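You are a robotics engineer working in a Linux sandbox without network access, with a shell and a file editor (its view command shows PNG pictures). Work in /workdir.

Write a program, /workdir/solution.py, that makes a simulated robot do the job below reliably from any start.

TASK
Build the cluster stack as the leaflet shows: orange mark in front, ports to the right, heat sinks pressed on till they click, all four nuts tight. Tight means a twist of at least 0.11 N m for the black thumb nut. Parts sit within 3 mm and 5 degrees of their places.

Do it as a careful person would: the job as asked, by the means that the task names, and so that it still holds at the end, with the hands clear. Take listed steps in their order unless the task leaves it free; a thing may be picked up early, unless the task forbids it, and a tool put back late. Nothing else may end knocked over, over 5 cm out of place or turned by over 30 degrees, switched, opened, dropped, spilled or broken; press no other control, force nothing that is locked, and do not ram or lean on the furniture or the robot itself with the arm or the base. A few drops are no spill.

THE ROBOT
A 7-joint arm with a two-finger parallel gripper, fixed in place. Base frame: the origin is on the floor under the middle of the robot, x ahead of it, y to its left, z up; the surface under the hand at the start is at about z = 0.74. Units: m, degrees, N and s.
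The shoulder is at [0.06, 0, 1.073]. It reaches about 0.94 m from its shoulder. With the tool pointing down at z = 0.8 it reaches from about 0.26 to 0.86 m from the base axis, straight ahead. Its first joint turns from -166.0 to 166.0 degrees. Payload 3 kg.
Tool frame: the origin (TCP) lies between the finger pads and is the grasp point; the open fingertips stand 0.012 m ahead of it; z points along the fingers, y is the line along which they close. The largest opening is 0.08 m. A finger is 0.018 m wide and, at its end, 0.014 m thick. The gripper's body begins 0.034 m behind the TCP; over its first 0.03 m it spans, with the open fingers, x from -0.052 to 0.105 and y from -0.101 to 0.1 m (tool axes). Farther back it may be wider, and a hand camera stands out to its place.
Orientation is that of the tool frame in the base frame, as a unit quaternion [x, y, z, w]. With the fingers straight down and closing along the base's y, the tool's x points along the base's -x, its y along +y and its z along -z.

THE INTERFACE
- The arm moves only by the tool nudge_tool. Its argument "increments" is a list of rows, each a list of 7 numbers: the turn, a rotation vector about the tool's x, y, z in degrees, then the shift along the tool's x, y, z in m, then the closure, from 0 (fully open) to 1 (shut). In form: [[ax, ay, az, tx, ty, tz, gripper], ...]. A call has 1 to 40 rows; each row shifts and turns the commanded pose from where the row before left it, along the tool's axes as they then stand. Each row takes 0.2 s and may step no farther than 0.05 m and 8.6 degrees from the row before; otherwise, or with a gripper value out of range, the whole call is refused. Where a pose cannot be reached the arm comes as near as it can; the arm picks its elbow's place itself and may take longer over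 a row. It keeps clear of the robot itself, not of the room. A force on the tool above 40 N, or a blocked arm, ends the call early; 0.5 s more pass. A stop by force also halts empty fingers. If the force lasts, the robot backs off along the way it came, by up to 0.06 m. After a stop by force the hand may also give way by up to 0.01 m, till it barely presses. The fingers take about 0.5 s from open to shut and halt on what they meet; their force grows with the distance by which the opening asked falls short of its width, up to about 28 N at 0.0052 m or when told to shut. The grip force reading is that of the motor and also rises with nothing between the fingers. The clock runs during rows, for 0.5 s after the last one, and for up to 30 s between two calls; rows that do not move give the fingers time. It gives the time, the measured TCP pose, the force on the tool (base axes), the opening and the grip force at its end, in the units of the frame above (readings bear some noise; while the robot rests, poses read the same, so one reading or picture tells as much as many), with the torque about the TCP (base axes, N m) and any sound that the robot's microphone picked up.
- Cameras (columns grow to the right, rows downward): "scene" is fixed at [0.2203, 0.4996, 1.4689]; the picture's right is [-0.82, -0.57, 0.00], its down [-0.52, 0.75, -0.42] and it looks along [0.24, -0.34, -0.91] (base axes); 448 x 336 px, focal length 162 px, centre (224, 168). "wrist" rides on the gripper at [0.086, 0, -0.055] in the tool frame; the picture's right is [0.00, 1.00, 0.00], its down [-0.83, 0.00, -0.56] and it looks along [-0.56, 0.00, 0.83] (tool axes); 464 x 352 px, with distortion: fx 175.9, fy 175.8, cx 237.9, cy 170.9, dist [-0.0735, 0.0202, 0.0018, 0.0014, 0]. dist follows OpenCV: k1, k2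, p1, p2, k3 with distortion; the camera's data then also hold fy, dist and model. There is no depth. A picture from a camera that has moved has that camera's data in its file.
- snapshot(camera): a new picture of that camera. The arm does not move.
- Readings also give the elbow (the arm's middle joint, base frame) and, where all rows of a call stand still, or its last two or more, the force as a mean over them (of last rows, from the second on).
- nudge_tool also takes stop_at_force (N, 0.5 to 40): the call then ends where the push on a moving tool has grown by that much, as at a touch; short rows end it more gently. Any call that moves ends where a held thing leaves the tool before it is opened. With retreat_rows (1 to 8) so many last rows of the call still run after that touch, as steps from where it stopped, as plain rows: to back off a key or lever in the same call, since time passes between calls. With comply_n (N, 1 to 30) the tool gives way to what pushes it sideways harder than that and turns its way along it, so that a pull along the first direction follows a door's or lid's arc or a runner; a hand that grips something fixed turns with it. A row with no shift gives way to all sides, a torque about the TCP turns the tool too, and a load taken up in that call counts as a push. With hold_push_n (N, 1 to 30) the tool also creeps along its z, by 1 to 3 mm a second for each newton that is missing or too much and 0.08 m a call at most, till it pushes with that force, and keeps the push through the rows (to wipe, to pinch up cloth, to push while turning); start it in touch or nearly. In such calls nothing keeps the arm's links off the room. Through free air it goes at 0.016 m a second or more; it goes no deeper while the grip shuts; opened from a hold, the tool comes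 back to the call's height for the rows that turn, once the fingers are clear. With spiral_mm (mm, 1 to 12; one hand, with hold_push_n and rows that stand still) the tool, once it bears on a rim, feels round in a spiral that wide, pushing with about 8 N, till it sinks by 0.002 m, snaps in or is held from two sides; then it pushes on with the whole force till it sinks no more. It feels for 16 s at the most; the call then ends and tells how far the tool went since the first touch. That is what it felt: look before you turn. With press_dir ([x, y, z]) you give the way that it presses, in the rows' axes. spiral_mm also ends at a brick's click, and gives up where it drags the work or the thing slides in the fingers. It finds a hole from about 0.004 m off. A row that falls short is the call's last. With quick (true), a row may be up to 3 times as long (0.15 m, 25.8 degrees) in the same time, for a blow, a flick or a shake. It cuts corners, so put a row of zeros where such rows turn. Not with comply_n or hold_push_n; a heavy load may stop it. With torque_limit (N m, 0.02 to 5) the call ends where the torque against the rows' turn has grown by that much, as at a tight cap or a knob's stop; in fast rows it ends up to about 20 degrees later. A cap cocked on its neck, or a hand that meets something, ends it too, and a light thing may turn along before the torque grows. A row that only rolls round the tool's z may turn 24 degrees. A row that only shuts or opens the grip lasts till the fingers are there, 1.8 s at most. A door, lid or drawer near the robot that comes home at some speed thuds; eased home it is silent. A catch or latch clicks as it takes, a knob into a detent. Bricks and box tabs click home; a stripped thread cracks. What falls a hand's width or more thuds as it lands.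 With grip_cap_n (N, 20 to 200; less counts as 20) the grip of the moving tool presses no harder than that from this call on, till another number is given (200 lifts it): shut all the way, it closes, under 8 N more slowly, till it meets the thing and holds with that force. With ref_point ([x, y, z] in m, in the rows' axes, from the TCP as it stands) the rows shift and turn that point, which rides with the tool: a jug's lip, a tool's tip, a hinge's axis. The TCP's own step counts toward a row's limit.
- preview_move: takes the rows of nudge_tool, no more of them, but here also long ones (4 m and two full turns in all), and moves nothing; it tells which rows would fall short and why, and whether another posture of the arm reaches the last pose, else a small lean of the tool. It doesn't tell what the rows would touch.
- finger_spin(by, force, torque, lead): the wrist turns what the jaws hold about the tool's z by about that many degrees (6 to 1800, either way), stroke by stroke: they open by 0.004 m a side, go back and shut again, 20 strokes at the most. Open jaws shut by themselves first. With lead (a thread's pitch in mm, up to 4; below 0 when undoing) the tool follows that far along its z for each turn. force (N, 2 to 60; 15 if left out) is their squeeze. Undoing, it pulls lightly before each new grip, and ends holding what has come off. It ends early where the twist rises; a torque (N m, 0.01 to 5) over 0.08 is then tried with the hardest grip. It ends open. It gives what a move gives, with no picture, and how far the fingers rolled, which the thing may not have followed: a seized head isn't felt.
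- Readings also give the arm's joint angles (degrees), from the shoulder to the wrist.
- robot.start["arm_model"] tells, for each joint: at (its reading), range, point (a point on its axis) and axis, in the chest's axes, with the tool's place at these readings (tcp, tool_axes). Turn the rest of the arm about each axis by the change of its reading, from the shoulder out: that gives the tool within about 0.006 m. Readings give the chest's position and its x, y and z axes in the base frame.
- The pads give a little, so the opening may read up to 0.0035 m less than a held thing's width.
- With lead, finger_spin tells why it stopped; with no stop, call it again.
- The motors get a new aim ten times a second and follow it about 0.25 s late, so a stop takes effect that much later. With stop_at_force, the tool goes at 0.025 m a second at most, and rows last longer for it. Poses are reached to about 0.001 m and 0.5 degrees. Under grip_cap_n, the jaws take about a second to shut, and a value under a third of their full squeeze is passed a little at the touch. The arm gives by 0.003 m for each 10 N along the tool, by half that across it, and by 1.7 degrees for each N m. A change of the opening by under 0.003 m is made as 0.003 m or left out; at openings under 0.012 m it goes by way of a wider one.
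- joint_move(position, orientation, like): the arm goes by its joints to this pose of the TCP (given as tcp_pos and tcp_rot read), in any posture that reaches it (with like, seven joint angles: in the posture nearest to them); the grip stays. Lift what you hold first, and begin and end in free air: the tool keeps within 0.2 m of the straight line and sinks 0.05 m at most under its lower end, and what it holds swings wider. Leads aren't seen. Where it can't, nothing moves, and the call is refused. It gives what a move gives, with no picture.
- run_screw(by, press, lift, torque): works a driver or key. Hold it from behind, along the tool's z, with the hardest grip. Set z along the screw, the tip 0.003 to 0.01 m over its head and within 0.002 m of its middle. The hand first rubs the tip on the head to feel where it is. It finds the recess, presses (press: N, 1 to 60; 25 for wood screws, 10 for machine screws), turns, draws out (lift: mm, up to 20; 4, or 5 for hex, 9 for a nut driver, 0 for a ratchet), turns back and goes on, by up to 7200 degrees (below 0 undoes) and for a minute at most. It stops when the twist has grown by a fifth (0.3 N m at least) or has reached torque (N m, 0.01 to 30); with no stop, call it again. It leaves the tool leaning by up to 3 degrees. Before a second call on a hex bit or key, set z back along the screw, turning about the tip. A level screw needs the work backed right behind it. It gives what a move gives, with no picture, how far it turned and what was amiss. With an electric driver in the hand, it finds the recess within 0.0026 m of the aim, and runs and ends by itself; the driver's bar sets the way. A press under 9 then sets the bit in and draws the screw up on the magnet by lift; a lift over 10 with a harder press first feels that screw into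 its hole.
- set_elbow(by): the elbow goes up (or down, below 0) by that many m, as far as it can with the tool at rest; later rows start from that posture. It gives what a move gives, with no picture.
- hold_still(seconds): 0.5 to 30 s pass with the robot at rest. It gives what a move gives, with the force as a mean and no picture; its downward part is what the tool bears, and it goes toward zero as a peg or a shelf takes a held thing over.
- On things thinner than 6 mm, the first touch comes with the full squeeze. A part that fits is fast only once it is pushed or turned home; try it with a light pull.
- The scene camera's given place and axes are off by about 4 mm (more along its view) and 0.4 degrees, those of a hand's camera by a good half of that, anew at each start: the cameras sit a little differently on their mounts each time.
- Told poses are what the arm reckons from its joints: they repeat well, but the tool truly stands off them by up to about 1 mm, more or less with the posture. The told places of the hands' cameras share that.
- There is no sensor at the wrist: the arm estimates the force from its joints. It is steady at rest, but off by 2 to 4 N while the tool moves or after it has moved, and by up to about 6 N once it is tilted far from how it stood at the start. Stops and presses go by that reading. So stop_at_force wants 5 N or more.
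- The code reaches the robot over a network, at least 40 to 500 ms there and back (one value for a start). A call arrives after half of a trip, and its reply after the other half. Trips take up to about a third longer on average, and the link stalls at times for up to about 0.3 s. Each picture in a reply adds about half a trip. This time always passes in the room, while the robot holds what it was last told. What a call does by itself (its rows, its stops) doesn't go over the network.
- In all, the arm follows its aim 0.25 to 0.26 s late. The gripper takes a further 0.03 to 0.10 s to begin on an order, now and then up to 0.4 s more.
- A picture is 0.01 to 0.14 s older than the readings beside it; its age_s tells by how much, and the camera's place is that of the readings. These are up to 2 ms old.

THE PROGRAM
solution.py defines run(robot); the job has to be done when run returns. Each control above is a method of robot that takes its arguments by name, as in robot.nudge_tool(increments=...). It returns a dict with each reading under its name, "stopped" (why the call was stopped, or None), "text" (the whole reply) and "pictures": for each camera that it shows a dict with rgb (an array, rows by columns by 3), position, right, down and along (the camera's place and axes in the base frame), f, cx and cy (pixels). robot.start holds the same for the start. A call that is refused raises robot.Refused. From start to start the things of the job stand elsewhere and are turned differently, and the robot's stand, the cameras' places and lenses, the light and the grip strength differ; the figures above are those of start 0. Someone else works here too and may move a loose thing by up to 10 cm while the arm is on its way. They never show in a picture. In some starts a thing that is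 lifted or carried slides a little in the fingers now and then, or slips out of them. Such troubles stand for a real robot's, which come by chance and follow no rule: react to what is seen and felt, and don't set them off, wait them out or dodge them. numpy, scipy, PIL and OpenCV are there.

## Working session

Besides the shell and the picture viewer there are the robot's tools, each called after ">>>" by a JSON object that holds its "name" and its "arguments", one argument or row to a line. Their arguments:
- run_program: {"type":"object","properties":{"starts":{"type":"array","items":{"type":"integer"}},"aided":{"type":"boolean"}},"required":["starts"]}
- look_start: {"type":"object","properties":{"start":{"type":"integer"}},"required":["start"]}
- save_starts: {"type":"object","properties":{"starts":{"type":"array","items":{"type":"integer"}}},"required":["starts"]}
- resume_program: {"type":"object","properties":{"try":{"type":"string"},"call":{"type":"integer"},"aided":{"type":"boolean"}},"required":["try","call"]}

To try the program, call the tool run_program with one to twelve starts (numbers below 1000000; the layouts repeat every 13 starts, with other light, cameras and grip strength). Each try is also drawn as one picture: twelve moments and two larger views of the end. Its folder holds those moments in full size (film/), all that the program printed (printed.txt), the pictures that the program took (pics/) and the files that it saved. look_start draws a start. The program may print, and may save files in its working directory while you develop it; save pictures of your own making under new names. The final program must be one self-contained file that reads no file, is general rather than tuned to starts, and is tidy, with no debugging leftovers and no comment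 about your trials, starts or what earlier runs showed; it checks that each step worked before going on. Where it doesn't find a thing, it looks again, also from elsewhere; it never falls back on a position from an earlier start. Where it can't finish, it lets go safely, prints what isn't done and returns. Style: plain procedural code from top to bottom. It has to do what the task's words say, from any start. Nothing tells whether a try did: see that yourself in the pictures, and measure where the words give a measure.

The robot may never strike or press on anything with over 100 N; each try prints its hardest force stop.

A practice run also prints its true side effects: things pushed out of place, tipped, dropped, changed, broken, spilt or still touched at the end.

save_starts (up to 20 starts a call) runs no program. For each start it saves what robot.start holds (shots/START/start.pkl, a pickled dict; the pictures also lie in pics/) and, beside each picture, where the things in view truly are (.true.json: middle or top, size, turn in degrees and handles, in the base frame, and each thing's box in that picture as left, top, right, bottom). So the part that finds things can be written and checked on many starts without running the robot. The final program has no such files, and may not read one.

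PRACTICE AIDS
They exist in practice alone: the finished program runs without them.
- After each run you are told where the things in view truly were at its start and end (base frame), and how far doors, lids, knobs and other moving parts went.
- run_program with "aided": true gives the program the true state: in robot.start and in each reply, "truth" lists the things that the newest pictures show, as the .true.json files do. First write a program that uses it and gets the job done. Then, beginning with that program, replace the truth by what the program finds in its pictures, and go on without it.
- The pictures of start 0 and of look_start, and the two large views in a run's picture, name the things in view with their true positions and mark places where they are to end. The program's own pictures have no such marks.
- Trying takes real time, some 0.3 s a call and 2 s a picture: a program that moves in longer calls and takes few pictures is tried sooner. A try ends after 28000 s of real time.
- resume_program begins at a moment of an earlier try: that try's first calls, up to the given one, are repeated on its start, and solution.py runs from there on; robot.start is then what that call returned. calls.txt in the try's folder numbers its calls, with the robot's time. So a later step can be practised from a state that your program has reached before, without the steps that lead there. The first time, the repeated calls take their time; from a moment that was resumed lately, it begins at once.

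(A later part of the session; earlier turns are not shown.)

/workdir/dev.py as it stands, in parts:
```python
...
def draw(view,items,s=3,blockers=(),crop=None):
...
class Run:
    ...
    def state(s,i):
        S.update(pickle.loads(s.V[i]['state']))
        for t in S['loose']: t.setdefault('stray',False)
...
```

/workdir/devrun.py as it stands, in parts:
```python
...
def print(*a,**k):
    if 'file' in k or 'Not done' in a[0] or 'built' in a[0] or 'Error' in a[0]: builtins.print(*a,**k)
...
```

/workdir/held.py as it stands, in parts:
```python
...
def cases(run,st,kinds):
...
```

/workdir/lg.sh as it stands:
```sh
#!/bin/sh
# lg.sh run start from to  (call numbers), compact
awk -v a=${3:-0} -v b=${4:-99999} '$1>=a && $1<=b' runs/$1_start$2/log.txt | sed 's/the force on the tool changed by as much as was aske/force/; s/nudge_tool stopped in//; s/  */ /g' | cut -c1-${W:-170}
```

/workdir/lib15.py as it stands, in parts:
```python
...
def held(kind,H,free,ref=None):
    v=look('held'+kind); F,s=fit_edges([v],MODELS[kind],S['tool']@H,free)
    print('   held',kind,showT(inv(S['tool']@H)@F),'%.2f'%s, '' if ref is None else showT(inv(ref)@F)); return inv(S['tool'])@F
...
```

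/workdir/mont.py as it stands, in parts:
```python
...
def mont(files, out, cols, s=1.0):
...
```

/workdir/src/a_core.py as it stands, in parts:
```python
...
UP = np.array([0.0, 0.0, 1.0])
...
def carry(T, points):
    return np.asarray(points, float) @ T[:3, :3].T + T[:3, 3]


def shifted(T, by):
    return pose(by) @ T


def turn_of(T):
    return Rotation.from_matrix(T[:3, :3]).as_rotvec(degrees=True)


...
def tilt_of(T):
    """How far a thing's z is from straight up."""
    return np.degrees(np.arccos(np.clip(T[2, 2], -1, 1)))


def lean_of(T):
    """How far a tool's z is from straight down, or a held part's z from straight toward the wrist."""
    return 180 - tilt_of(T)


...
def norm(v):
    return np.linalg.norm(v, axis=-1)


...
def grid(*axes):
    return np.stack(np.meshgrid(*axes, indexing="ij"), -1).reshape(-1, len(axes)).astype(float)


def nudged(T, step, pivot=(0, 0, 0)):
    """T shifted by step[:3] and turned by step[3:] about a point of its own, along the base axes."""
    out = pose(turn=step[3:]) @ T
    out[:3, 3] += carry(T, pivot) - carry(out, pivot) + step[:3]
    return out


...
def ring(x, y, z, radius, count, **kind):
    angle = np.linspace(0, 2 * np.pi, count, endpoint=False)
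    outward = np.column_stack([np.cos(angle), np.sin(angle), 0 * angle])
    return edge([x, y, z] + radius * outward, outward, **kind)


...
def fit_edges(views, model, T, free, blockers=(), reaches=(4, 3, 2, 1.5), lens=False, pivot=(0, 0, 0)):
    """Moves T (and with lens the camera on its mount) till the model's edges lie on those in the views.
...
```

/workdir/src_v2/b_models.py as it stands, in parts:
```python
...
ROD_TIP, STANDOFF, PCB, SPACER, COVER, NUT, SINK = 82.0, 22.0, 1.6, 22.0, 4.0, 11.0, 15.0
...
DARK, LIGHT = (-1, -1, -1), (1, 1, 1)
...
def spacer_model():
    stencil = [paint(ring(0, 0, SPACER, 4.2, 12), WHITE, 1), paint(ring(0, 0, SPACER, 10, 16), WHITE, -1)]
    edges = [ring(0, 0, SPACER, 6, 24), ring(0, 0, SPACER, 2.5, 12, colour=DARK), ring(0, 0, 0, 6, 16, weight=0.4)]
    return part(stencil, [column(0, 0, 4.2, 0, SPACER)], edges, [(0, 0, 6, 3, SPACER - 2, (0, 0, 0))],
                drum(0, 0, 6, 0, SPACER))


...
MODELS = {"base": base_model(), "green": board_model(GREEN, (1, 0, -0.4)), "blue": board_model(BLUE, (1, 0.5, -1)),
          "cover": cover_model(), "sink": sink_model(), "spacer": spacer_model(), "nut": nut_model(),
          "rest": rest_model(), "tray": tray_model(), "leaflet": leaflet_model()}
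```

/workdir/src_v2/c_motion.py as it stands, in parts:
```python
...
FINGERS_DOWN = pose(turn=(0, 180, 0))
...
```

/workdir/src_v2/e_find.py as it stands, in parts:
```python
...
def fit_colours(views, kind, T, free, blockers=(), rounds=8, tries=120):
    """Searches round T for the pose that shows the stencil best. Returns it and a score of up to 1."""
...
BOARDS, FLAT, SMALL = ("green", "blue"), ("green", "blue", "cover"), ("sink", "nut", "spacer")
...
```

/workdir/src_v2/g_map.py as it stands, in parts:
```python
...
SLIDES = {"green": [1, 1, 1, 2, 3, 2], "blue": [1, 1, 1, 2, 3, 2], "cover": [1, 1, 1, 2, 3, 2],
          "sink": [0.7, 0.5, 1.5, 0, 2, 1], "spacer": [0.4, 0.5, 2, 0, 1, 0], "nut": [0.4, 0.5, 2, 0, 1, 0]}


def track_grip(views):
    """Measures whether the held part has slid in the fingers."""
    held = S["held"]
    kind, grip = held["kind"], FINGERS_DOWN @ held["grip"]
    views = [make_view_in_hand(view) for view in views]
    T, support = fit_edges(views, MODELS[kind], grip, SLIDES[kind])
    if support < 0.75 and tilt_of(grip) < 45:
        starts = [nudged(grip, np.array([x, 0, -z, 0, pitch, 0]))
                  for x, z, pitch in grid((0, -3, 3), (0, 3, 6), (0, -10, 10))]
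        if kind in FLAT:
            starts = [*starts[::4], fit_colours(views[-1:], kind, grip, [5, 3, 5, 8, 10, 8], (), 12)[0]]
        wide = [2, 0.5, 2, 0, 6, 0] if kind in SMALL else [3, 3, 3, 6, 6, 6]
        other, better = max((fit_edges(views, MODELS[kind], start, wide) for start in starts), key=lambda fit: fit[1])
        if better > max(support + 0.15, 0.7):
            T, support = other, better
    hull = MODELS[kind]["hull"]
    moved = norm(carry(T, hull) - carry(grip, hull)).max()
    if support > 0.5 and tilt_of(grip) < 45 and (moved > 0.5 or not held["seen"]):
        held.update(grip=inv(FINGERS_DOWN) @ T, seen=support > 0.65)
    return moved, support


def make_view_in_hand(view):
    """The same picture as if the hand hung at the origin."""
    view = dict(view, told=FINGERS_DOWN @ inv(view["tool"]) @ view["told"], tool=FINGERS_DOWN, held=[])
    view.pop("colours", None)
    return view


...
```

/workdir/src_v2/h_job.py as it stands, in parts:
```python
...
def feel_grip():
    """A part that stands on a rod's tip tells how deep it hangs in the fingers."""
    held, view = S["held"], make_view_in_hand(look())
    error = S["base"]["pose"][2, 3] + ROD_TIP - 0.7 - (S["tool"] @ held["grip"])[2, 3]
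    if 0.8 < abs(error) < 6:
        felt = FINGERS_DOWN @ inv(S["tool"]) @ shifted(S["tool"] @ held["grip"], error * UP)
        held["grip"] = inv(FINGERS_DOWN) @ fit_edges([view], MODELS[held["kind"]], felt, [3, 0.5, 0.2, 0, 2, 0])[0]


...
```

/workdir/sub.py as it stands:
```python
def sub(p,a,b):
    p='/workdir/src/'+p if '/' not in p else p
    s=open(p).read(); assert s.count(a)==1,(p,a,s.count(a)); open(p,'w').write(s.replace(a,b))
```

```bash
cd /workdir; W=160 sh lg.sh 030 57 740 872; W=160 sh lg.sh 030 58 640 760 | head -50
```

```text
 744 1130 line_up -> v313
 745 1130 ! row 9: force F [-0.3, -4.6, -0.3] w 0.0109 at [710.4 280.2 847.1] q7 -75.3 Tz -0.07 -0.09
 745 1133 feel_grip v313 
 753 1146 fit_stack -> v316 n3 [-0.4 0.1 0.1] y0.1 t0.0 0.77
 753 1146 grip v316 moved 5.14 sup 0.89 [-2.4 0.4 27.7] lean 3.4
 755 1149 grip v317 moved 0.15 sup 0.67 [-2.4 0.4 27.7] lean 3.4
 755 1149 fit_stack -> v317 n1 [ 0.9 -0.5 -0. ] y-0.2 t0.0 0.90
 761 1154 grip v320 moved 0.09 sup 0.69 [-2.4 0.4 27.7] lean 3.4
 761 1154 line_up -> v321
 762 1154 ! row 9: force F [0.8, -2.2, -1.5] w 0.0109 at [706. 282.5 847.2] q7 -27.8 Tz -0.19 -0.09
 762 1156 feel_grip v321 
 766 1161 grip v322 moved 6.24 sup 0.80 [-3. 0.3 29.2] lean 13.0
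 766 1161 fit_stack -> v322 n1 [ 1. -0.1 -0.1] y-0.3 t0.0 0.85
 770 1165 grip v324 moved 1.94 sup 0.76 [-4.6 0.3 29.9] lean 6.8
 772 1167 grip v325 moved 0.16 sup 0.61 [-4.6 0.3 29.9] lean 6.8
 774 1168 grip v326 moved 0.10 sup 0.68 [-4.6 0.3 29.9] lean 6.8
 776 1170 grip v327 moved 0.12 sup 0.67 [-4.6 0.3 29.9] lean 6.8
 776 1170 line_up -> v328
 777 1170 ! row 11: the force on the tool changed by as much as was ask F [0.0, -3.5, -2.0] w 0.011 at [704.7 279.3 846.5] q7 -29.3 Tz -0.1 -0.05
 778 1173 ! row 5: force F [0.4, -3.2, -2.3] w 0.0109 at [704.7 279.2 846.5] q7 -29.3 Tz -0.05 -0.11
 779 1175 ! row 7: force F [0.2, -2.9, -1.4] w 0.011 at [704.7 279.3 846.5] q7 -29.3 Tz -0.11 -0.13
 781 1178 grip v328 moved 0.16 sup 0.63 [-4.6 0.3 29.9] lean 6.8
 781 1178 fit_stack -> v328 n1 [ 0.8 -0.3 -0. ] y-0.2 t0.0 0.83
 783 1180 grip v329 moved 0.12 sup 0.65 [-4.6 0.3 29.9] lean 6.8
 785 1181 grip v330 moved 0.10 sup 0.65 [-4.6 0.3 29.9] lean 6.8
 789 1184 grip v332 moved 0.10 sup 0.61 [-4.6 0.3 29.9] lean 6.8
 791 1186 grip v333 moved 0.06 sup 0.63 [-4.6 0.3 29.9] lean 6.8
 791 1186 line_up -> v334
 792 1186 ! row 11: the force on the tool changed by as much as was ask F [0.5, -2.4, -0.6] w 0.0109 at [702.3 280.3 846.5] q7 -28.5 Tz -0.06 -0.07
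 793 1189 ! row 5: force F [1.5, -2.6, -0.8] w 0.0109 at [702.3 280.2 846.5] q7 -28.5 Tz -0.07 -0.09
 794 1191 ! row 7: force F [1.2, -2.6, -0.2] w 0.011 at [702.3 280.2 846.4] q7 -28.5 Tz -0.09 -0.13
 801 1205 fit_stack -> v336 n3 [ 0.2 0. -0. ] y-0.0 t0.0 0.75
 801 1205 grip v336 moved 0.55 sup 0.78 [-4.5 0.3 29.6] lean 6.1
 803 1210 grip v337 moved 0.12 sup 0.65 [-4.5 0.3 29.6] lean 6.1
 803 1210 fit_stack -> v337 n1 [ 1. -0.2 -0. ] y-0.1 t0.0 0.85
 805 1212 grip v338 moved 0.21 sup 0.69 [-4.5 0.3 29.6] lean 6.1
 807 1213 line_up -> v340
 808 1213 ! row 9: force F [0.2, -3.3, 0.3] w 0.011 at [703.8 278.8 846.8] q7 -28.8 Tz -0.13 -0.04
 809 1216 ! row 5: force F [-0.1, -3.5, 0.9] w 0.0109 at [703.8 278.8 846.8] q7 -28.7 Tz -0.04 -0.06
 810 1218 ! row 7: force F [0.1, -3.9, 1.0] w 0.011 at [703.9 278.8 846.8] q7 -28.7 Tz -0.06 -0.1
 812 1221 fit_stack -> v340 n1 [ 0.8 -0.4 -0. ] y-0.1 t0.0 0.86
 814 1222 grip v341 moved 0.10 sup 0.62 [-4.5 0.3 29.6] lean 6.1
 816 1224 line_up -> v343
 817 1224 ! row 9: force F [0.2, -3.7, 0.5] w 0.0109 at [704.1 281.5 846.9] q7 -28.0 Tz -0.22 -0.25
 818 1227 ! row 5: force F [-0.1, -3.6, 0.8] w 0.011 at [704.1 281.5 846.8] q7 -28.0 Tz -0.25 -0.24
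 819 1229 ! row 7: force F [-0.2, -3.3, 1.8] w 0.011 at [704.1 281.5 846.8] q7 -27.9 Tz -0.24 -0.22
 821 1232 fit_stack -> v343 n1 [ 0.8 -0.2 -0.1] y0.0 t0.0 0.83
 823 1233 line_up -> v345
 832 1252 fit_stack -> v347 n3 [-0.1 0. 0. ] y0.1 t0.0 0.72
 832 1252 fit_seated -> v347 spacer None 0.43
 832 1252 find_astray v348 STRAY spacer [706.8 284.1 792.4] y-11.1 t0.3 s2.00 |true d[-3.8 -3.1 -5.4] t0 y-141.0
 838 1262 fit_stack -> v350 n3 [-0. 0.1 0. ] y-0.3 t0.0 0.75
 838 1262 detect_strays -> v348-350 STRAY spacer [702. 280. 787.2] y141.3 t0.0 s1.48 |true d[ 1. 1. -0.2] t0 y-141.0
 838 1262 find_astray -> STRAY spacer [702. 280. 787.2] y141.3 t0.0 s1.48 |true d[ 1. 1. -0.2] t0 y-141.0
 838 1262 MISHAP it is not on its seat v351
 838 1262 recover v351 
 839 1269 install v351 spacer [ 39. -22. 47.2] real 1573
 845 1280 fit_stack -> v353 n3 [ 0.7 -0.1 -0.2] y-0.1 t0.0 0.80
 845 1280 detect_strays -> v351-353 STRAY spacer [702.3 279.9 787.1] y103.6 t0.0 s1.55 |true d[ 0.7 1.1 -0.1] t0 y-141.0
 845 1280 locate -> STRAY spacer [702.3 279.9 787.1] y103.6 t0.0 s1.55 |true d[ 0.7 1.1 -0.1] t0 y-141.0
 845 1280 plan_grasp -> grasp w12 slant0 lean0 lead7.5 r0 k0 gap1.2 reach102 c0.0
 855 1299 grip v357 moved 3.57 sup 0.89 [ 0.8 0.1 28.2] lean 2.7
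 857 1302 fit_stack -> v358 n1 [-1.6 0.5 -0. ] y-0.7 t0.0 0.80
 861 1305 line_up -> v361
 870 1324 fit_stack -> v363 n3 [-1.7 0.9 -0. ] y-0.7 t0.0 0.76
 870 1324 fit_seated -> v363 spacer [-0.3 -0.3 -0.9] y0.0 t0.0 0.75
 870 1324 install v364 cover [ 0. 0. 69.2] real 1662
 642 966 grip v260 moved 0.10 sup 0.84 [ 0.1 0. 24.3] lean 0.1
 644 969 grip v261 moved 0.44 sup 0.64 [ 0.1 0. 24.3] lean 0.1
 644 969 fit_stack -> v261 n1 [0.2 1.5 0. ] y1.6 t0.0 0.73
 646 970 grip v262 moved 3.31 sup 0.76 [-0.3 0.1 23.6] lean 8.5
 648 973 grip v263 moved 3.83 sup 1.00 [-0.9 0.1 25. ] lean 1.7
 654 977 line_up -> v267
 663 995 fit_stack -> v269 n3 [ 0.3 0.5 -0. ] y-0.2 t0.0 0.80
 663 995 fit_seated -> v269 spacer [ 0.7 0.1 -0.9] y-0.0 t0.0 0.88
 663 995 install v270 spacer [ 39. -22. 47.2] real 1021
 669 1006 locate -> spacer [524.9 569.1 740.1] y0.0 t0.0 s1.88
 669 1006 plan_grasp -> grasp w12 slant0 lean0 lead7.5 r0 k0 gap6.1 reach62 c0.0
 681 1019 grip v277 moved 0.20 sup 0.92 [ 0.5 -0. 25. ] lean 0.1
 683 1022 fit_stack -> v278 n1 [ 0.1 -1.2 0.1] y-0.1 t0.0 0.88
 685 1024 line_up -> v280
 694 1042 fit_stack -> v282 n3 [-0.2 -0.1 -0. ] y-0.2 t0.0 0.83
 694 1042 fit_seated -> v282 spacer [ 0.3 0. -1.2] y-0.0 t0.0 0.88
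 694 1042 install v283 cover [ 0. 0. 69.2] real 1067
 700 1052 locate -> cover [453.7 617.8 756.2] y-178.6 t0.2 s2.00
 700 1052 plan_grasp -> grasp w58 slant0 lean0 lead6.5 r0 k0 gap14.7 reach65 c0.0
 710 1067 grip v289 moved 0.50 sup 1.00 [-0.6 0.2 7.9] lean 0.2
 712 1073 fit_stack -> v290 n1 [-0. 0.2 0.1] y0.8 t0.0 0.79
 718 1076 line_up -> v294
 727 1091 fit_stack -> v296 n3 [ 0.1 -0.2 -0. ] y-0.1 t0.0 0.89
 727 1091 fit_seated -> v296 cover [-0.3 -0. -0.7] y-0.0 t0.2 0.79
 727 1091 install v297 nut [39. 22. 73.2] real 1117
 733 1102 locate -> nut [598.3 483.2 739.8] y0.0 t0.0 s1.55
 733 1102 plan_grasp -> grasp w18 slant0 lean0 lead8.0 r0 k0 gap15.0 reach72 c0.0
 743 1114 grip v303 moved 0.37 sup 1.00 [-0.2 0.1 14.4] lean 0.6
 745 1117 fit_stack -> v304 n1 [0.3 0.4 0. ] y0.7 t0.0 0.92
 751 1120 line_up -> v308
 752 1120 ! row 9: force F [1.8, 0.8, 0.3] w 0.0169 at [352.1 405.7 831.4] q7 -21.3 Tz 0.09 -0.01
 753 1123 ! finger_spin None F [2.4, 0.0, -1.5] w 0.0281 at [352.2 403.7 829.6] 1070.0 q7 119.0 Tz -0.01 0.04
 754 1186 ! finger_spin None F [1.4, -1.1, -0.7] w 0.0281 at [350.5 403.3 828.3] 900.0 q7 118.3 Tz 0.04 -0.06
 755 1245 ! finger_spin the twist at the wrist rose to the torque asked for F [2.2, 0.2, 0.0] w 0.0279 at [350. 402.1 827.9] 221.0 q7 7.5 Tz -0.06 -0.12
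 757 1282 spin -> True
```

```bash
cd /workdir; cat > heldt.py <<'E'
from dev import *
import sys,held
np.set_printoptions(precision=2)
kind=sys.argv[1]
def mk(r_hole,rb=6):
    m=dict(MODELS[kind])
    if kind=='spacer': m['edges']=np.vstack([ring(0,0,SPACER,6,24),ring(0,0,SPACER,r_hole,12,colour=DARK),ring(0,0,0,rb,16,weight=.4)])
    return m
res={}
for st in map(int,sys.argv[2:]):
    r,C=held.cases(30,st,[kind])
    for c in C:
        s=pickle.loads(r.V[c[0][0]]['state']); r.state(c[0][0]); g0=FINGERS_DOWN@s['held']['grip']
        if tilt_of(g0)>20: continue
        idx=[x for x in c if x[2] is not None]
        for i,e,t,tl,tag in idx[:4]:
            v=make_view_in_hand(r[i])
            for rh in (2.5,2.3,2.1) if kind=='spacer' else (0,):
                T,sup=fit_edges([v],mk(rh),g0,[.3,.5,2,0,0,0])
                res.setdefault(rh,[]).append([*(T-g0)[:3,3],sup,st])
for rh,a in res.items():
    a=np.array(a); print(rh,len(a),'mean',a[:,:4].mean(0),'sd',a[:,:4].std(0),'sup pct',np.percentile(a[:,3],[2,10,25,50]),'z pct',np.percentile(a[:,2],[2,10,50,90,98]))
    print('   ',[(int(s),round(a[a[:,4]==s,2].mean(),2),round(a[a[:,4]==s,3].mean(),2)) for s in np.unique(a[:,4])])
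E
python3 heldt.py spacer 57 64 62 61 53 54 58 63 65 | cut -c1-230;python3 heldt.py nut 57 64 62 61 53 54 58 63 65 | cut -c1-230
```

```text
2.5 274 mean [ 0.01  0.06 -0.03  0.83] sd [0.01 0.14 0.25 0.12] sup pct [0.47 0.65 0.77 0.85] z pct [-0.64 -0.3  -0.02  0.22  0.53]
    [(53, np.float64(-0.0), np.float64(0.85)), (54, np.float64(-0.09), np.float64(0.91)), (57, np.float64(-0.23), np.float64(0.65)), (58, np.float64(-0.1), np.float64(0.89)), (61, np.float64(0.2), np.float64(0.91)), (62, np.float6
2.3 274 mean [ 0.01  0.08 -0.02  0.84] sd [0.01 0.15 0.25 0.11] sup pct [0.51 0.68 0.8  0.87] z pct [-0.68 -0.29 -0.01  0.23  0.44]
    [(53, np.float64(-0.02), np.float64(0.88)), (54, np.float64(-0.08), np.float64(0.92)), (57, np.float64(-0.22), np.float64(0.68)), (58, np.float64(-0.12), np.float64(0.87)), (61, np.float64(0.19), np.float64(0.88)), (62, np.flo
2.1 274 mean [ 0.01  0.08 -0.04  0.78] sd [0.01 0.13 0.27 0.11] sup pct [0.51 0.64 0.71 0.8 ] z pct [-0.73 -0.33 -0.04  0.27  0.46]
    [(53, np.float64(-0.05), np.float64(0.81)), (54, np.float64(-0.1), np.float64(0.89)), (57, np.float64(-0.24), np.float64(0.71)), (58, np.float64(-0.16), np.float64(0.74)), (61, np.float64(0.17), np.float64(0.73)), (62, np.floa
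0 140 mean [0.03 0.09 0.26 0.83] sd [0.01 0.14 0.47 0.12] sup pct [0.62 0.65 0.73 0.81] z pct [-1.72 -0.11  0.34  0.61  0.93]
    [(53, np.float64(0.37), np.float64(0.8)), (54, np.float64(0.1), np.float64(0.93)), (57, np.float64(0.37), np.float64(0.72)), (58, np.float64(-0.11), np.float64(0.93)), (61, np.float64(0.23), np.float64(0.89)), (62, np.float64(
```

```bash
cd /workdir; cp src_v2/a_core.py src/a_core.py; python3 held.py sink 53 54 68 56 57 58 59 61 62 63 64 65 2>&1 | cut -c1-170;  python3 held.py cover 53 54 68 56 57 58 59 61 62 63 64 65 2>&1 | cut -c1-170
```

```text
53 v47-50 true [0.  0.1 9.1] -> [0.  0.2 9.5] tilt 0 | est [-0.3  0.   9.2] -> [-0.3  0.2  9. ] maxerr [0.6 0.7 0.8]
53 v134-144 true [-0.7 -0.5  9.2] -> [-0.1  0.   9.7] tilt 0 | est [-0.4 -0.   9.1] -> [-0.3  0.3  9.2] maxerr [1.  0.6 0.5]
54 v50-52 true [-0.7 -0.6  9.1] -> [-1.   0.4  8.8] tilt 0 | est [0.1 0.  9. ] -> [0.3 0.1 9.2] maxerr [1.6 0.3 0.4]
54 v138-140 true [-0.8 -0.6  9.1] -> [-0.9 -1.2  9.1] tilt 0 | est [-0.1  0.   9.8] -> [-0.1  0.2  9.4] maxerr [0.8 1.3 0.3]
68 v56-58 true [-1.6 -0.5  9.8] -> [-1.3 -1.3 11.5] tilt 0 | est [-0.2 -0.   9.6] -> [-0.2 -0.1 10.9] maxerr [1.1 1.1 1.8]
68 v142-148 true [-0.9  0.4  9.3] -> [-0.   1.1  9.3] tilt 0 | est [1.  0.  9.2] -> [ 1.1 -0.1  9. ] maxerr [1.3 1.2 0.8]
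56 v79-82 true [ 0.7 -0.6 10.2] -> [ 0.5 -0.1 10.5] tilt 1 | est [-0.2  0.  10. ] -> [-0.2  0.4 10.1] maxerr [0.7 0.5 0.4]
56 v170-173 true [ 1.5 -0.2 10.7] -> [ 0.7 -0.9 10. ] tilt 0 | est [ 0.5  0.  10.1] -> [0.6 0.3 9.8] maxerr [0.3 1.3 0.3]
57 v50-58 true [-0.8 -0.7 10.5] -> [-1.2  1.2  9.9] tilt 1 | est [0.2 0.  9.3] -> [ 0.1  0.2 10. ] maxerr [1.7 1.1 0.6]
57 v162-166 true [-0.6  1.3 10.5] -> [1.4 1.1 9.6] tilt 1 | est [ 0.4 -0.   9.3] -> [0.5 0.2 9.9] maxerr [0.8 1.  0.3]
58 v93-104 true [-1.5 -0.2  9.7] -> [-1.3 -0.3  9.3] tilt 0 | est [-0.5  0.   9.1] -> [-0.6  0.1  9.2] maxerr [1.2 0.5 0.6]
58 v193-196 true [-1.1  0.3  8.7] -> [-0.2  0.2  8.3] tilt 0 | est [-0.   0.   8.7] -> [0.  0.1 8.6] maxerr [0.8 0.3 0.7]
59 v47-50 true [-0.6  0.   8.1] -> [ 0.8 -0.1  9.1] tilt 0 | est [0.3 0.  8.4] -> [0.4 0.3 8.6] maxerr [0.4 0.9 0.5]
59 v134-136 true [-0.6 -0.5  9.4] -> [-1.1 -0.1  9. ] tilt 0 | est [ 0.  -0.   9.3] -> [0.1 0.3 9.1] maxerr [1.1 0.5 0.2]
61 v57-59 true [0.9 0.6 9.8] -> [0.6 0.1 9.9] tilt 0 | est [ 0.2 -0.   9.6] -> [ 0.1 -0.1  9.4] maxerr [0.5 0.2 0.8]
61 v148-151 true [-0.4  0.1  9. ] -> [-0.9  0.5  9.1] tilt 0 | est [ 0.1 -0.   9.1] -> [ 0.  -0.1  9. ] maxerr [0.9 0.7 0.1]
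62 v58-60 true [ 0.7 -0.2  8.8] -> [0.5 0.1 8.8] tilt 1 | est [0.2 0.  9.2] -> [ 0.1 -0.2  9.3] maxerr [0.4 0.4 0.4]
62 v145-146 true [ 1.5 -0.1  9.7] -> [1.3 0.3 9.9] tilt 1 | est [ 0.5 -0.   9.8] -> [ 0.5 -0.   9.8] maxerr [0.9 0.3 0.1]
62 v155-158 true [-0.2  0.5  9.9] -> [-0.1 -0.1 10.2] tilt 0 | est [-0.3  0.   9.2] -> [-0.2 -0.1  9.7] maxerr [0.6 0.5 0.7]
63 v60-62 true [ 0.5 -0.  10.1] -> [ 0.4  0.1 10.4] tilt 0 | est [ 0.6 -0.  10.5] -> [ 0.6  0.2 10.1] maxerr [0.3 0.1 0.4]
63 v157-159 true [0.2 0.6 9.2] -> [0.3 0.2 9.6] tilt 0 | est [ 0.3 -0.   9.7] -> [0.3 0.2 9.6] maxerr [0.4 0.6 0.2]
64 v57-59 true [ 0.1 -0.2 10.6] -> [-0.2  0.4  9.8] tilt 0 | est [0.  0.  9.4] -> [-0.   0.1  9.6] maxerr [0.4 0.4 0.3]
64 v191-194 true [ 0.5  0.3 10.3] -> [ 1.  -0.1 10.3] tilt 0 | est [ 0.4  0.  10. ] -> [0.2 0.1 9.8] maxerr [0.8 0.6 0.7]
65 v60-62 true [-0.  -0.5  8.5] -> [-0.  -0.2  8.8] tilt 0 | est [-0.5  0.   8.4] -> [-0.6  0.3  8.5] maxerr [0.6 0.9 0.5]
65 v154-156 true [-0.6 -0.1 10.7] -> [-0.6 -0.  11.1] tilt 1 | est [ 0.  0. 10.] -> [-0.1  0.5  9.9] maxerr [0.5 0.5 1.2]
53 v213-216 true [-28.3   0.4   8.4] -> [-28.1   0.9   8.1] tilt 0 | est [-28.3   0.6   8. ] -> [-28.2   0.9   8.2] maxerr [0.2 0.4 0.4]
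54 v220-221 true [ 0.5 -1.   5.4] -> [-0.8  0.3  5.5] tilt 0 | est [0.3 0.2 5.9] -> [0.1 0.3 5.9] maxerr [0.9 0.1 0.4]
54 v233-236 true [-0.8  0.9  6.9] -> [-0.9  0.9  6.4] tilt 0 | est [0.  0.  6.7] -> [0.1 0.3 6.8] maxerr [1.3 0.7 0.3]
68 v212-214 true [-1.  -0.7  4.7] -> [-1.9 -0.9  5.4] tilt 0 | est [-0.4  1.1  5.2] -> [-1.  -0.1  5. ] maxerr [1.2 0.9 0.4]
56 v249-252 true [ 0.3  0.7 10.7] -> [ 0.   0.1 11.1] tilt 0 | est [ 0.  -0.  10.2] -> [-0.4  0.3 10.9] maxerr [1.3 0.4 0.9]
57 v370-396 true [-43.5  -1.8  -1.4] -> [-43.3  -0.3  -1. ] tilt 12 | est [-41.9  -0.3  -1.6] -> [-43.3  -0.8   0.1] maxerr [1.6 0.8 1.6]
57 v402-408 true [-0.3  1.7 11.2] -> [-0.5  1.1 10.8] tilt 1 | est [ 0.1  0.  10.7] -> [-0.2  0.2 11.1] maxerr [1.  1.2 0.6]
58 v289-293 true [-0.9  0.   6.3] -> [-0.6  0.   5.7] tilt 0 | est [-0.2  0.   6. ] -> [-0.6  0.2  5.9] maxerr [0.4 0.8 0.7]
59 v212-215 true [0.6 0.  7.2] -> [-0.  -0.8  7.3] tilt 0 | est [0.  0.  6.7] -> [0.  0.3 6.6] maxerr [0.5 1.3 0.7]
61 v49-51 true [-0.3  0.5  9.1] -> [ 0.5 -0.3  9.7] tilt 3 | est [0.1 0.  8.8] -> [-0.1 -0.2  9.1] maxerr [0.6 0.2 0.6]
61 v239-242 true [ 0.5  0.3 10.3] -> [ 0.5  0.4 10.4] tilt 0 | est [ 0.2  0.  10.2] -> [ 0.  -0.2 10.3] maxerr [0.5 0.7 0.8]
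62 v248-251 true [ 0.8 -0.5  6.7] -> [-0.1 -0.3  6.2] tilt 0 | est [0.  0.  6.3] -> [-0.3 -0.2  6.6] maxerr [0.4 0.7 0.6]
63 v230-233 true [ 0.  -0.3  5.2] -> [-0.5  0.5  5.5] tilt 0 | est [0.2 1.1 5.3] -> [0.3 0.2 5.4] maxerr [0.8 0.3 0.4]
64 v338-347 true [12.4  0.5  5.6] -> [12.6  0.1  5. ] tilt 1 | est [13.1  0.3  4.5] -> [12.   0.3  5.4] maxerr [1.1 0.4 0.8]
65 v226-228 true [ 1.2 -0.   6.7] -> [ 0.3 -0.1  6.7] tilt 0 | est [0.3 0.  5.9] -> [-0.3  0.4  6.1] maxerr [1.  0.6 0.7]
```

```bash
cd /workdir; cat > ed1.py <<'E'
from sub import sub
sub('b_models.py','ring(0, 0, SPACER, 2.5, 12, colour=DARK)','ring(0, 0, SPACER, 2.3, 12, colour=DARK)')
sub('g_map.py','''"sink": [0.7, 0.5, 1.5, 0, 2, 1], "spacer": [0.4, 0.5, 2, 0, 1, 0], "nut": [0.4, 0.5, 2, 0, 1, 0]}''','''"sink": [0.7, 0.5, 1.5, 0, 2, 1], "spacer": [0.3, 0.5, 2, 0, 0, 0], "nut": [0.3, 0.5, 2, 0, 0, 0]}''')
sub('g_map.py','''    T, support = fit_edges(views, MODELS[kind], grip, SLIDES[kind])
    if support < 0.75 and tilt_of(grip) < 45:
        starts = [nudged(grip, np.array([x, 0, -z, 0, pitch, 0]))
                  for x, z, pitch in grid((0, -3, 3), (0, 3, 6), (0, -10, 10))]
        if kind in FLAT:
            starts = [*starts[::4], fit_colours(views[-1:], kind, grip, [5, 3, 5, 8, 10, 8], (), 12)[0]]
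        wide = [2, 0.5, 2, 0, 6, 0] if kind in SMALL else [3, 3, 3, 6, 6, 6]
        other, better = max((fit_edges(views, MODELS[kind], start, wide) for start in starts), key=lambda fit: fit[1])
        if better > max(support + 0.15, 0.7):
            T, support = other, better
    hull = MODELS[kind]["hull"]
    moved = norm(carry(T, hull) - carry(grip, hull)).max()
    if support > 0.5 and tilt_of(grip) < 45 and (moved > 0.5 or not held["seen"]):
''','''    if tilt_of(grip) > 45:
        return 0, 0
    T, support = best_fit(views, kind, [grip], SLIDES[kind])
    if support < 0.75 and kind in SMALL:
        lower = best_fit(views, kind, [shifted(grip, -z * UP) for z in (-3, 3, 6)], SLIDES[kind])
        T, support = lower if lower[1] > max(support + 0.15, 0.55) else (T, support)
    if support < (0.4 if kind in ("spacer", "nut") else 0.75):
        starts = [nudged(grip, np.array([x, 0, -z, 0, pitch, 0]))
                  for x, z, pitch in grid((0, -3, 3), (0, 3, 6), (0, -10, 10))]
        if kind in FLAT:
            starts = [*starts[::4], fit_colours(views[-1:], kind, grip, [5, 3, 5, 8, 10, 8], (), 12)[0]]
        other = best_fit(views, kind, starts, [1, 0.5, 2, 0, 6, 0] if kind in SMALL else [3, 3, 3, 6, 6, 6])
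        T, support = other if other[1] > max(support + 0.15, 0.7) else (T, support)
    hull = MODELS[kind]["hull"]
    moved = norm(carry(T, hull) - carry(grip, hull)).max()
    if support > 0.5 and (moved > 0.5 or not held["seen"]):
''')
sub('g_map.py','''def track_grip(views):''','''def best_fit(views, kind, starts, free):
    return max((fit_edges(views, MODELS[kind], start, free) for start in starts), key=lambda fit: fit[1])


def track_grip(views):''')
sub('h_job.py','[3, 0.5, 0.2, 0, 2, 0]','[3, 0.5, 0.2, 0, 0, 0]')
E
python3 ed1.py; W=160 sh lg.sh 030 57 870 1010
```

```text
 870 1324 fit_stack -> v363 n3 [-1.7 0.9 -0. ] y-0.7 t0.0 0.76
 870 1324 fit_seated -> v363 spacer [-0.3 -0.3 -0.9] y0.0 t0.0 0.75
 870 1324 install v364 cover [ 0. 0. 69.2] real 1662
 876 1334 fit_stack -> v366 n3 [ 0.3 -0.9 0.1] y-0.2 t0.0 0.91
 876 1334 locate -> cover [808. 353.3 756.3] y-49.9 t0.1 s1.88
 877 1334 preview every row is in reach
 878 1334 preview every row is in reach
 878 1334 plan_grasp -> grasp w58 slant16 lean16 lead6.5 r13 k0 gap7.8 reach5 c11.8
 888 1349 grip v370 moved 1.54 sup 0.80 [-42.5 -0.4 1. ] lean 15.9
 890 1353 grip v371 moved 1.12 sup 0.85 [-43. -0.4 1.5] lean 15.5
 890 1353 fit_stack -> v371 n1 [-1.4 -0.3 0. ] y-0.0 t0.0 0.90
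 892 1355 line_up -> v373
 893 1355 ! row 9: force F [-0.7, -3.6, 0.6] w 0.0566 at [628.3 252.7 828.1] q7 -1.7 Tz -0.04 -0.03
 900 1371 fit_stack -> v375 n3 [-0.2 -0.1 -0.1] y-0.0 t0.0 0.78
 900 1371 grip v375 moved 0.70 sup 0.92 [-43.4 -0.4 1.8] lean 15.3
 902 1375 fit_stack -> v376 n1 [-1.1 0. 0. ] y0.2 t0.0 0.94
 904 1377 line_up -> v378
 905 1377 ! row 8: force F [-1.6, -3.7, 0.3] w 0.0566 at [628.4 252.5 828. ] q7 -2.8 Tz -0.02 -0.07
 907 1380 fit_stack -> v378 n1 [-0.9 0.2 0. ] y0.2 t0.0 0.82
 909 1382 line_up -> v380
 910 1382 ! row 8: force F [-1.0, -3.8, -0.7] w 0.0566 at [628.9 252. 828.3] q7 -2.8 Tz -0.15 -0.13
 912 1386 fit_stack -> v380 n1 [-1. 0.1 -0. ] y0.0 t0.0 0.93
 918 1390 line_up -> v384
 919 1390 ! row 8: force F [-0.5, -3.2, 0.6] w 0.0566 at [628. 252.3 828.2] q7 -2.7 Tz -0.17 -0.13
 926 1405 fit_stack -> v386 n3 [-0.1 -0. -0.1] y0.1 t0.0 0.75
 928 1410 fit_stack -> v387 n1 [-0.8 0. 0. ] y-0.1 t0.0 0.84
 930 1412 line_up -> v389
 931 1412 ! row 8: force F [-0.8, -4.4, 0.4] w 0.0566 at [628.7 251.7 828.1] q7 -3.5 Tz -0.07 -0.14
 933 1415 grip v389 moved 0.53 sup 0.93 [-43.6 -0.3 2. ] lean 15.4
 933 1415 fit_stack -> v389 n1 [-0.7 -0.1 0. ] y-0.0 t0.0 0.95
 939 1419 line_up -> v393
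 940 1419 ! row 8: force F [-1.0, -3.3, 0.9] w 0.0566 at [628.4 252.6 827.9] q7 -3.0 Tz -0.03 0.01
 942 1423 fit_stack -> v393 n1 [-0.8 0.2 0. ] y-0.2 t0.0 0.85
 946 1426 line_up -> v396
 947 1426 ! row 9: force F [0.4, -3.7, 1.0] w 0.0566 at [627.8 251.6 828.1] q7 -3.1 Tz -0.1 -0.17
 948 1430 MISHAP it does not go on v396
 948 1430 recover v396 
 950 1433 put_aside v396 
 953 1437 ! row 14: the force on the tool changed by as much as was ask F [0.0, -4.1, 0.5] w 0.0566 at [421.3 325.5 754.5] q7 38.4 Tz -0.12 -0.1
 955 1443 install v397 cover [ 0. 0. 69.2] real 1955
 962 1455 locate -> cover [464.5 324.8 740.3] y0.2 t0.3 s1.80
 962 1455 plan_grasp -> grasp w58 slant0 lean0 lead6.5 r0 k0 gap15.0 reach271 c1.0
 970 1470 grip v402 moved 0.82 sup 0.96 [-0.2 0.2 13.1] lean 0.3
 972 1473 fit_stack -> v403 n1 [-0. -0.6 0. ] y-0.5 t0.0 0.84
 982 1479 line_up -> v409
 992 1497 fit_stack -> v411 n3 [-0.2 0. 0. ] y-0.1 t0.0 0.80
 992 1497 fit_seated -> v411 cover [-0.1 -0.3 -0.3] y0.2 t0.2 0.74
 992 1497 install v412 nut [39. 22. 73.2] real 2003
 998 1508 fit_stack -> v414 n3 [-1.2 0.1 -0.2] y0.3 t0.0 0.72
 998 1508 locate -> nut [611.6 169.7 740. ] y0.0 t0.0 s1.35
 998 1508 plan_grasp -> grasp w18 slant0 lean0 lead8.0 r0 k0 gap7.4 reach215 c0.0
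1008 1520 grip v418 moved 0.44 sup 0.85 [-0.1 0.1 15. ] lean 0.6
1010 1523 fit_stack -> v419 n1 [ 0.5 -0.3 0. ] y-0.1 t0.0 0.84
```

```bash
cd /workdir; cat > t1.py <<'E'
from dev import *
r=Run(30,57); ims=[]
for i in (369,370,372,396):
    r.state(i); v=r[i]; 
    h=pickle.loads(r.V[max(i,371)]['state'])['held']
    T=v['tool']@h['grip']; v['held']=[]
    print(i,'est tilt',tilt_of(T),T[:3,2],T[:3,3],[ (t['centre'],t['tilt'],t['foot_top_z']) for t in v['truth'] if 'cover' in t['name']], 'tool lean',lean_of(v['tool']), turn_of(FINGERS_DOWN@h['grip']))
    ims.append(draw(v,[(MODELS['cover'],T)],2))
mont.mont(ims,'v/a.png',2,.8)
E
python3 t1.py
```

```text
369 est tilt 0.916653010388575 [-0.01  0.02  1.  ] [808.13 353.69 755.83] [([0.808, 0.355, 0.758], 0, [0.756, 0.76])] tool lean 16.161213842801857 [-14.12 -20.44 177.71]
370 est tilt 0.9714687097819161 [-0.01  0.02  1.  ] [809.27 353.38 786.58] [([0.809, 0.355, 0.789], 0, [0.787, 0.791])] tool lean 16.24506263552155 [-14.12 -20.44 177.71]
372 est tilt 0.19033764723545812 [-0. -0.  1.] [662.39 278.19 826.57] [([0.663, 0.279, 0.83], 1, [0.826, 0.833])] tool lean 15.434558680783368 [-13.52 -20.12 177.77]
396 est tilt 11.846856822369574 [-0.11 -0.18  0.98] [464.18 324.79 777.03] [([0.464, 0.325, 0.78], 12, [0.767, 0.792])] tool lean 3.539369536709671 [-13.14 -20.06 177.73]
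```

View /workdir/v/a.png

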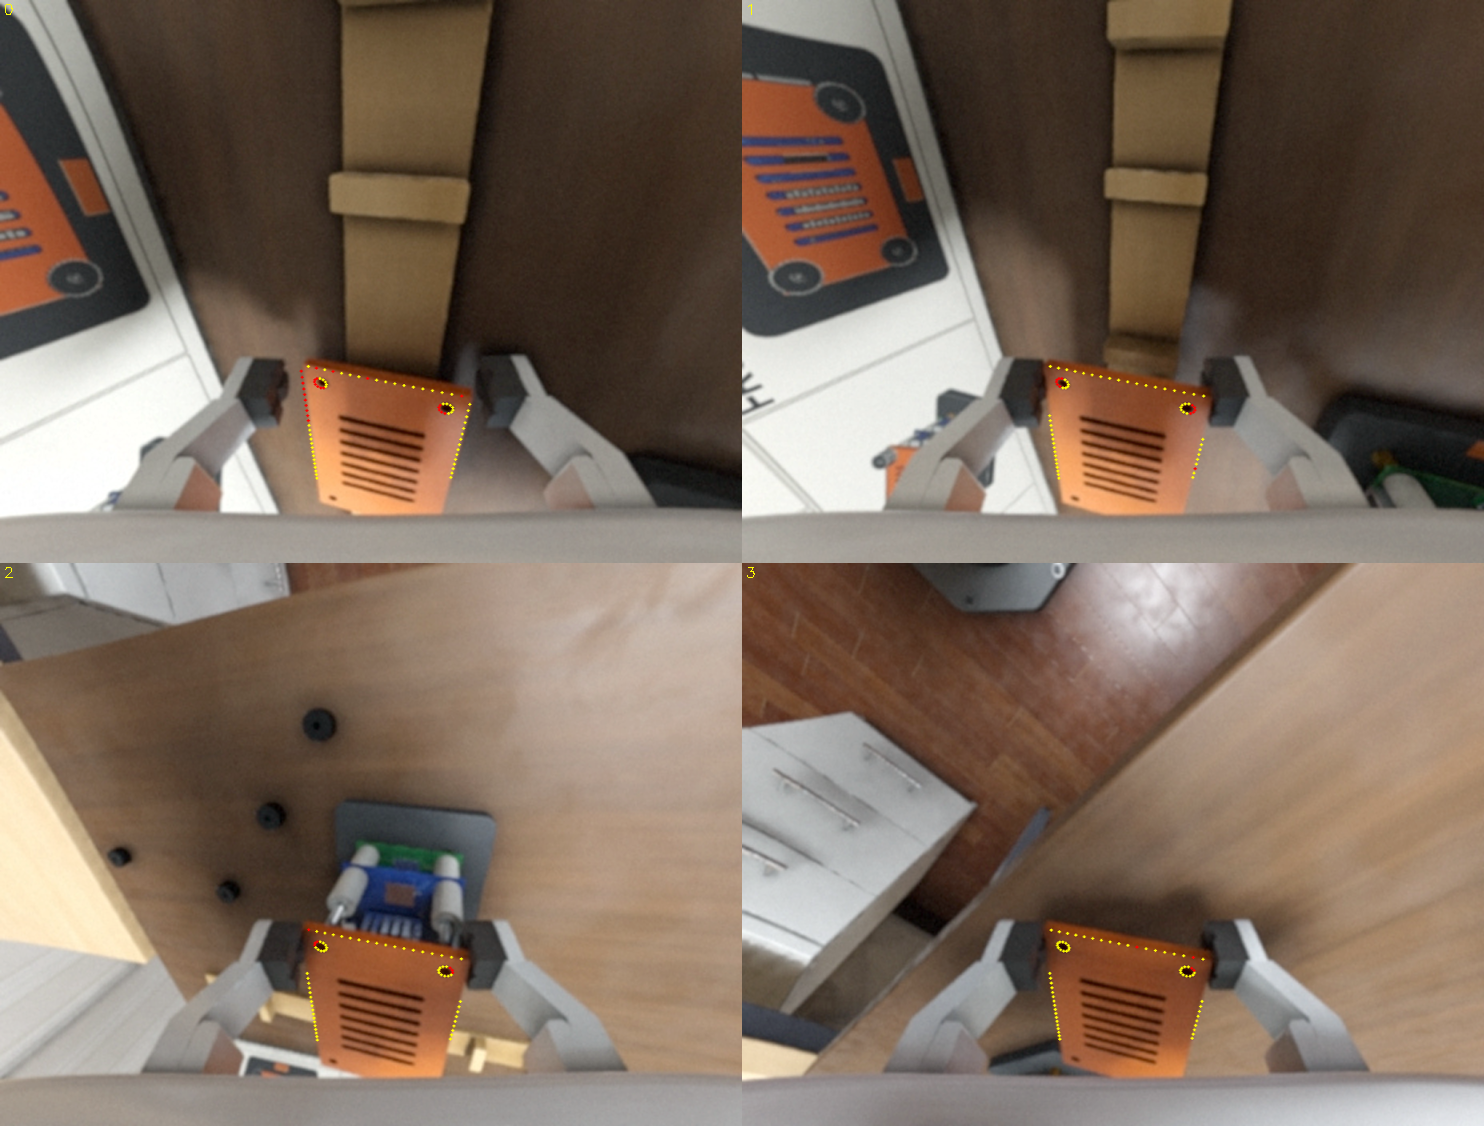

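```bash
cd /workdir; grep -n "nut" runs/030_start62/log.txt | sed 's/  */ /g' | cut -c1-200 | sed -n 1,40p; for s in 54 58; do grep -n -B6 "put_aside" runs/030_start$s/log.txt | sed 's/  */ /g' | cut -c1-170 | tail -24; done
```

```text
4: 57 103 survey -> lea(534,726|0.8) tra(22,529|0.8) gre(707,616|1.3) blu(272,639|1.8) cov(443,635|1.9) res(491,640|0.6) sin(630,487|1.7) nut(627,408|1.6) nut(514,360|1.6) nut(491,457|1.5) nut(669,370
174: 630 1079 install v255 nut [39. 22. 73.2] real 1125
175: 636 1092 locate -> nut [626.5 408. 739.6] y0.0 t0.0 s1.46
186: 664 1323 fit_seated -> v267 nut [-0.2 -0.4 -1.3] y0.0 t0.0 0.61
187: 664 1323 install v268 nut [-39. -22. 73.2] real 1707
188: 670 1336 detect_strays -> v268-270 STRAY nut [668.3 370.6 739.5] y109.9 t0.0 s1.40 |true d[-1.3 0.4 0. ] t0 y22.0
189: 670 1336 locate -> STRAY nut [668.1 370.5 752.2] y109.9 t180.0 s1.40 |true d[-1.1 0.5 -1.7] t0 y22.0
194: 705 1387 detect_strays -> v276-278 STRAY nut [569.7 450. 747.8] y-56.4 t90.0 s1.46 |true d[-0.7 0.6 1.2] t90 y-141.0
195: 705 1387 locate -> STRAY nut [569.7 450. 747.8] y-56.4 t90.0 s1.46 |true d[-0.7 0.6 1.2] t90 y-141.0
201: 726 1430 locate -> nut [491.1 457.2 739.6] y0.0 t0.0 s1.49
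213: 753 1631 fit_seated -> v294 nut [-0.2 -0.1 -1.4] y0.0 t0.0 0.47
214: 753 1631 install v295 nut [-39. 22. 73.2] real 2164
215: 759 1643 detect_strays -> v295-297 STRAY nut [539.7 540. 748.2] y-66.5 t90.0 s1.36 |true d[ 0.1 0.1 -3.2] t0 y86.0
216: 759 1643 locate -> STRAY nut [539.7 540. 748.2] y-66.5 t90.0 s1.36 |true d[ 0.1 0.1 -3.2] t0 y86.0
221: 780 1685 detect_strays -> v302-304 STRAY nut [578.5 471.6 748.2] y131.0 t90.0 s1.43 |true d[-2.9 1.3 0.8] t90 y-133.0
222: 780 1685 locate -> STRAY nut [578.5 471.6 748.2] y131.0 t90.0 s1.43 |true d[-2.9 1.3 0.8] t90 y-133.0
227: 805 1735 detect_strays -> v311-313 STRAY nut [559.7 547.3 751.3] y149.2 t174.4 s1.33 |true d[-2.8 2.3 29.2] t165 y-168.0
228: 805 1735 locate -> STRAY nut [559.7 547.3 751.2] y149.2 t174.4 s1.33 |true d[-2.8 2.2 29.3] t165 y-168.0
234: 832 1784 detect_strays -> v321-323 STRAY nut [550.7 427.8 747.7] y150.5 t90.0 s1.42 |true d[-1. 0.4 1.3] t90 y60.0
235: 832 1784 locate -> STRAY nut [550.7 427.8 747.7] y150.5 t90.0 s1.42 |true d[-1. 0.4 1.3] t90 y60.0
241: 855 1832 locate -> nut [513.8 361. 739.6] y0.0 t0.0 s1.47
250: 874 1865 install v338 nut [-39. 22. 73.2] real 2380
252: 881 1877 locate -> nut [181.3 473.5 739.5] y0.0 t0.0 s1.27
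264: 908 2105 fit_seated -> v349 nut [ 0.1 0.3 -0.6] y0.0 t0.0 0.49
265: 908 2105 install v350 nut [ 39. -22. 73.2] real 2855
266: 915 2119 locate -> nut [582.5 492.9 739.7] y0.0 t0.0 s1.37
277: 941 2350 fit_seated -> v361 nut [-0.2 -0.3 -1.1] y0.0 t0.0 0.54
283: 967 2404 fit_seated -> v371 nut [-0.2 0. -1.2] y0.0 t0.0 0.48
287: 984 2437 fit_seated -> v376 nut [-0.4 -0.1 -1.4] y-0.0 t0.0 0.54
291:1005 2469 fit_seated -> v383 nut [-0.1 -0.8 -0.4] y0.0 t0.0 0.58
295:1026 2501 fit_seated -> v390 nut [-0.1 -0.1 -1.3] y0.0 t0.0 0.48
171- 632 1161 install v254 nut [-39. -22. 73.2] real 1634
172- 638 1172 fit_stack -> v256 n3 [-0. 0. 0.2] y0.1 t0.0 0.85
173- 638 1172 detect_strays -> v254-256 STRAY nut [409.5 426. 739.3] y163.5 t6.3 s1.27 |true d[0.9 0.9 0.3] t0 y-43.0
174- 638 1172 locate -> STRAY nut [409.5 426. 739.2] y163.5 t6.3 s1.27 |true d[0.9 0.9 0.4] t0 y-43.0
175- 641 1172 plan_grasp -> grasp w18 slant15 lean17 lead12.5 r0 k0 gap6.4 reach243 c5.0
176- 649 1192 grip v259 moved 0.78 sup 0.81 [ 1.9 0.2 19. ] lean 15.3
177: 649 1192 put_aside v260 
--
190- 691 1454 fit_seated -> v273 nut [ 0. -0.7 -0.2] y-0.0 t0.0 0.83
191- 691 1454 install v274 nut [-39. 22. 73.2] real 2147
192- 697 1464 fit_stack -> v276 n3 [-0.1 0.1 0.2] y0.2 t0.0 0.76
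193- 697 1464 locate -> nut [428.4 568.7 739.6] y0.0 t0.0 s1.48
194- 697 1464 plan_grasp -> grasp w18 slant10 lean10 lead8.0 r0 k0 gap5.8 reach82 c1.7
195- 709 1480 grip v281 moved 0.54 sup 0.96 [ 1.4 0.1 15.2] lean 10.3
196: 709 1480 put_aside v282 
14: 97 162 put_aside v45 
15- 100 167 ! nudge_tool stopped in row 10: the force on the tool changed by as much as was ask F [1.2, -0.4, 2.8] w 0.0204 at [563.3 340.6 768. ] q7 33.0 Tz 0.06 0.12
16- 101 170 ! nudge_tool stopped in row 5: the force on the tool changed by as much as was aske F [0.2, -1.0, 1.1] w 0.0204 at [564.2 340.7 767. ] q7 33.4 Tz 0.12 -0.01
17- 104 178 grip v46 moved 1.84 sup 0.99 [-0.3 37.8 16.8] lean 1.2
18- 114 196 locate -> green [171.5 703.1 740.3] y-39.9 t0.3 s1.88
19- 114 196 plan_grasp -> grasp w21 slant0 lean0 lead7.5 r0 k0 gap15.0 reach102 c0.0
20- 124 211 grip v53 moved 0.36 sup 1.00 [ 0.3 37.5 17.7] lean 0.3
21: 124 211 put_aside v54 
--
153- 603 906 install v246 spacer [-39. -22. 47.2] real 918
154- 609 916 detect_strays -> v246-248 STRAY spacer [240.9 581.6 746.2] y99.2 t90.0 s1.85 |true d[-0.1 0.6 -0.2] t90 y9.0
155- 609 916 locate -> STRAY spacer [240.9 581.6 746.2] y99.2 t90.0 s1.85 |true d[-0.1 0.6 -0.2] t90 y9.0
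156- 610 916 preview every row is in reach
157- 610 916 plan_grasp -> grasp w12 slant65 lean25 lead7.5 r0 k0 gap6.3 reach238 c7.8
158- 622 931 grip v253 moved 0.37 sup 0.74 [-14.6 0. 16.9] lean 65.0
159: 622 931 put_aside v254 
--
230- 838 1760 preview every row is in reach
231- 839 1760 preview every row is in reach
232- 840 1760 preview every row is in reach
233- 841 1760 preview every row is in reach
234- 843 1760 plan_grasp -> grasp w18 slant20 lean20 lead8.0 r0 k0 gap15.0 reach22 c3.6
235- 851 1772 grip v341 moved 0.29 sup 1.00 [ 2.4 0.1 14.8] lean 20.4
236: 851 1772 put_aside v342 
```

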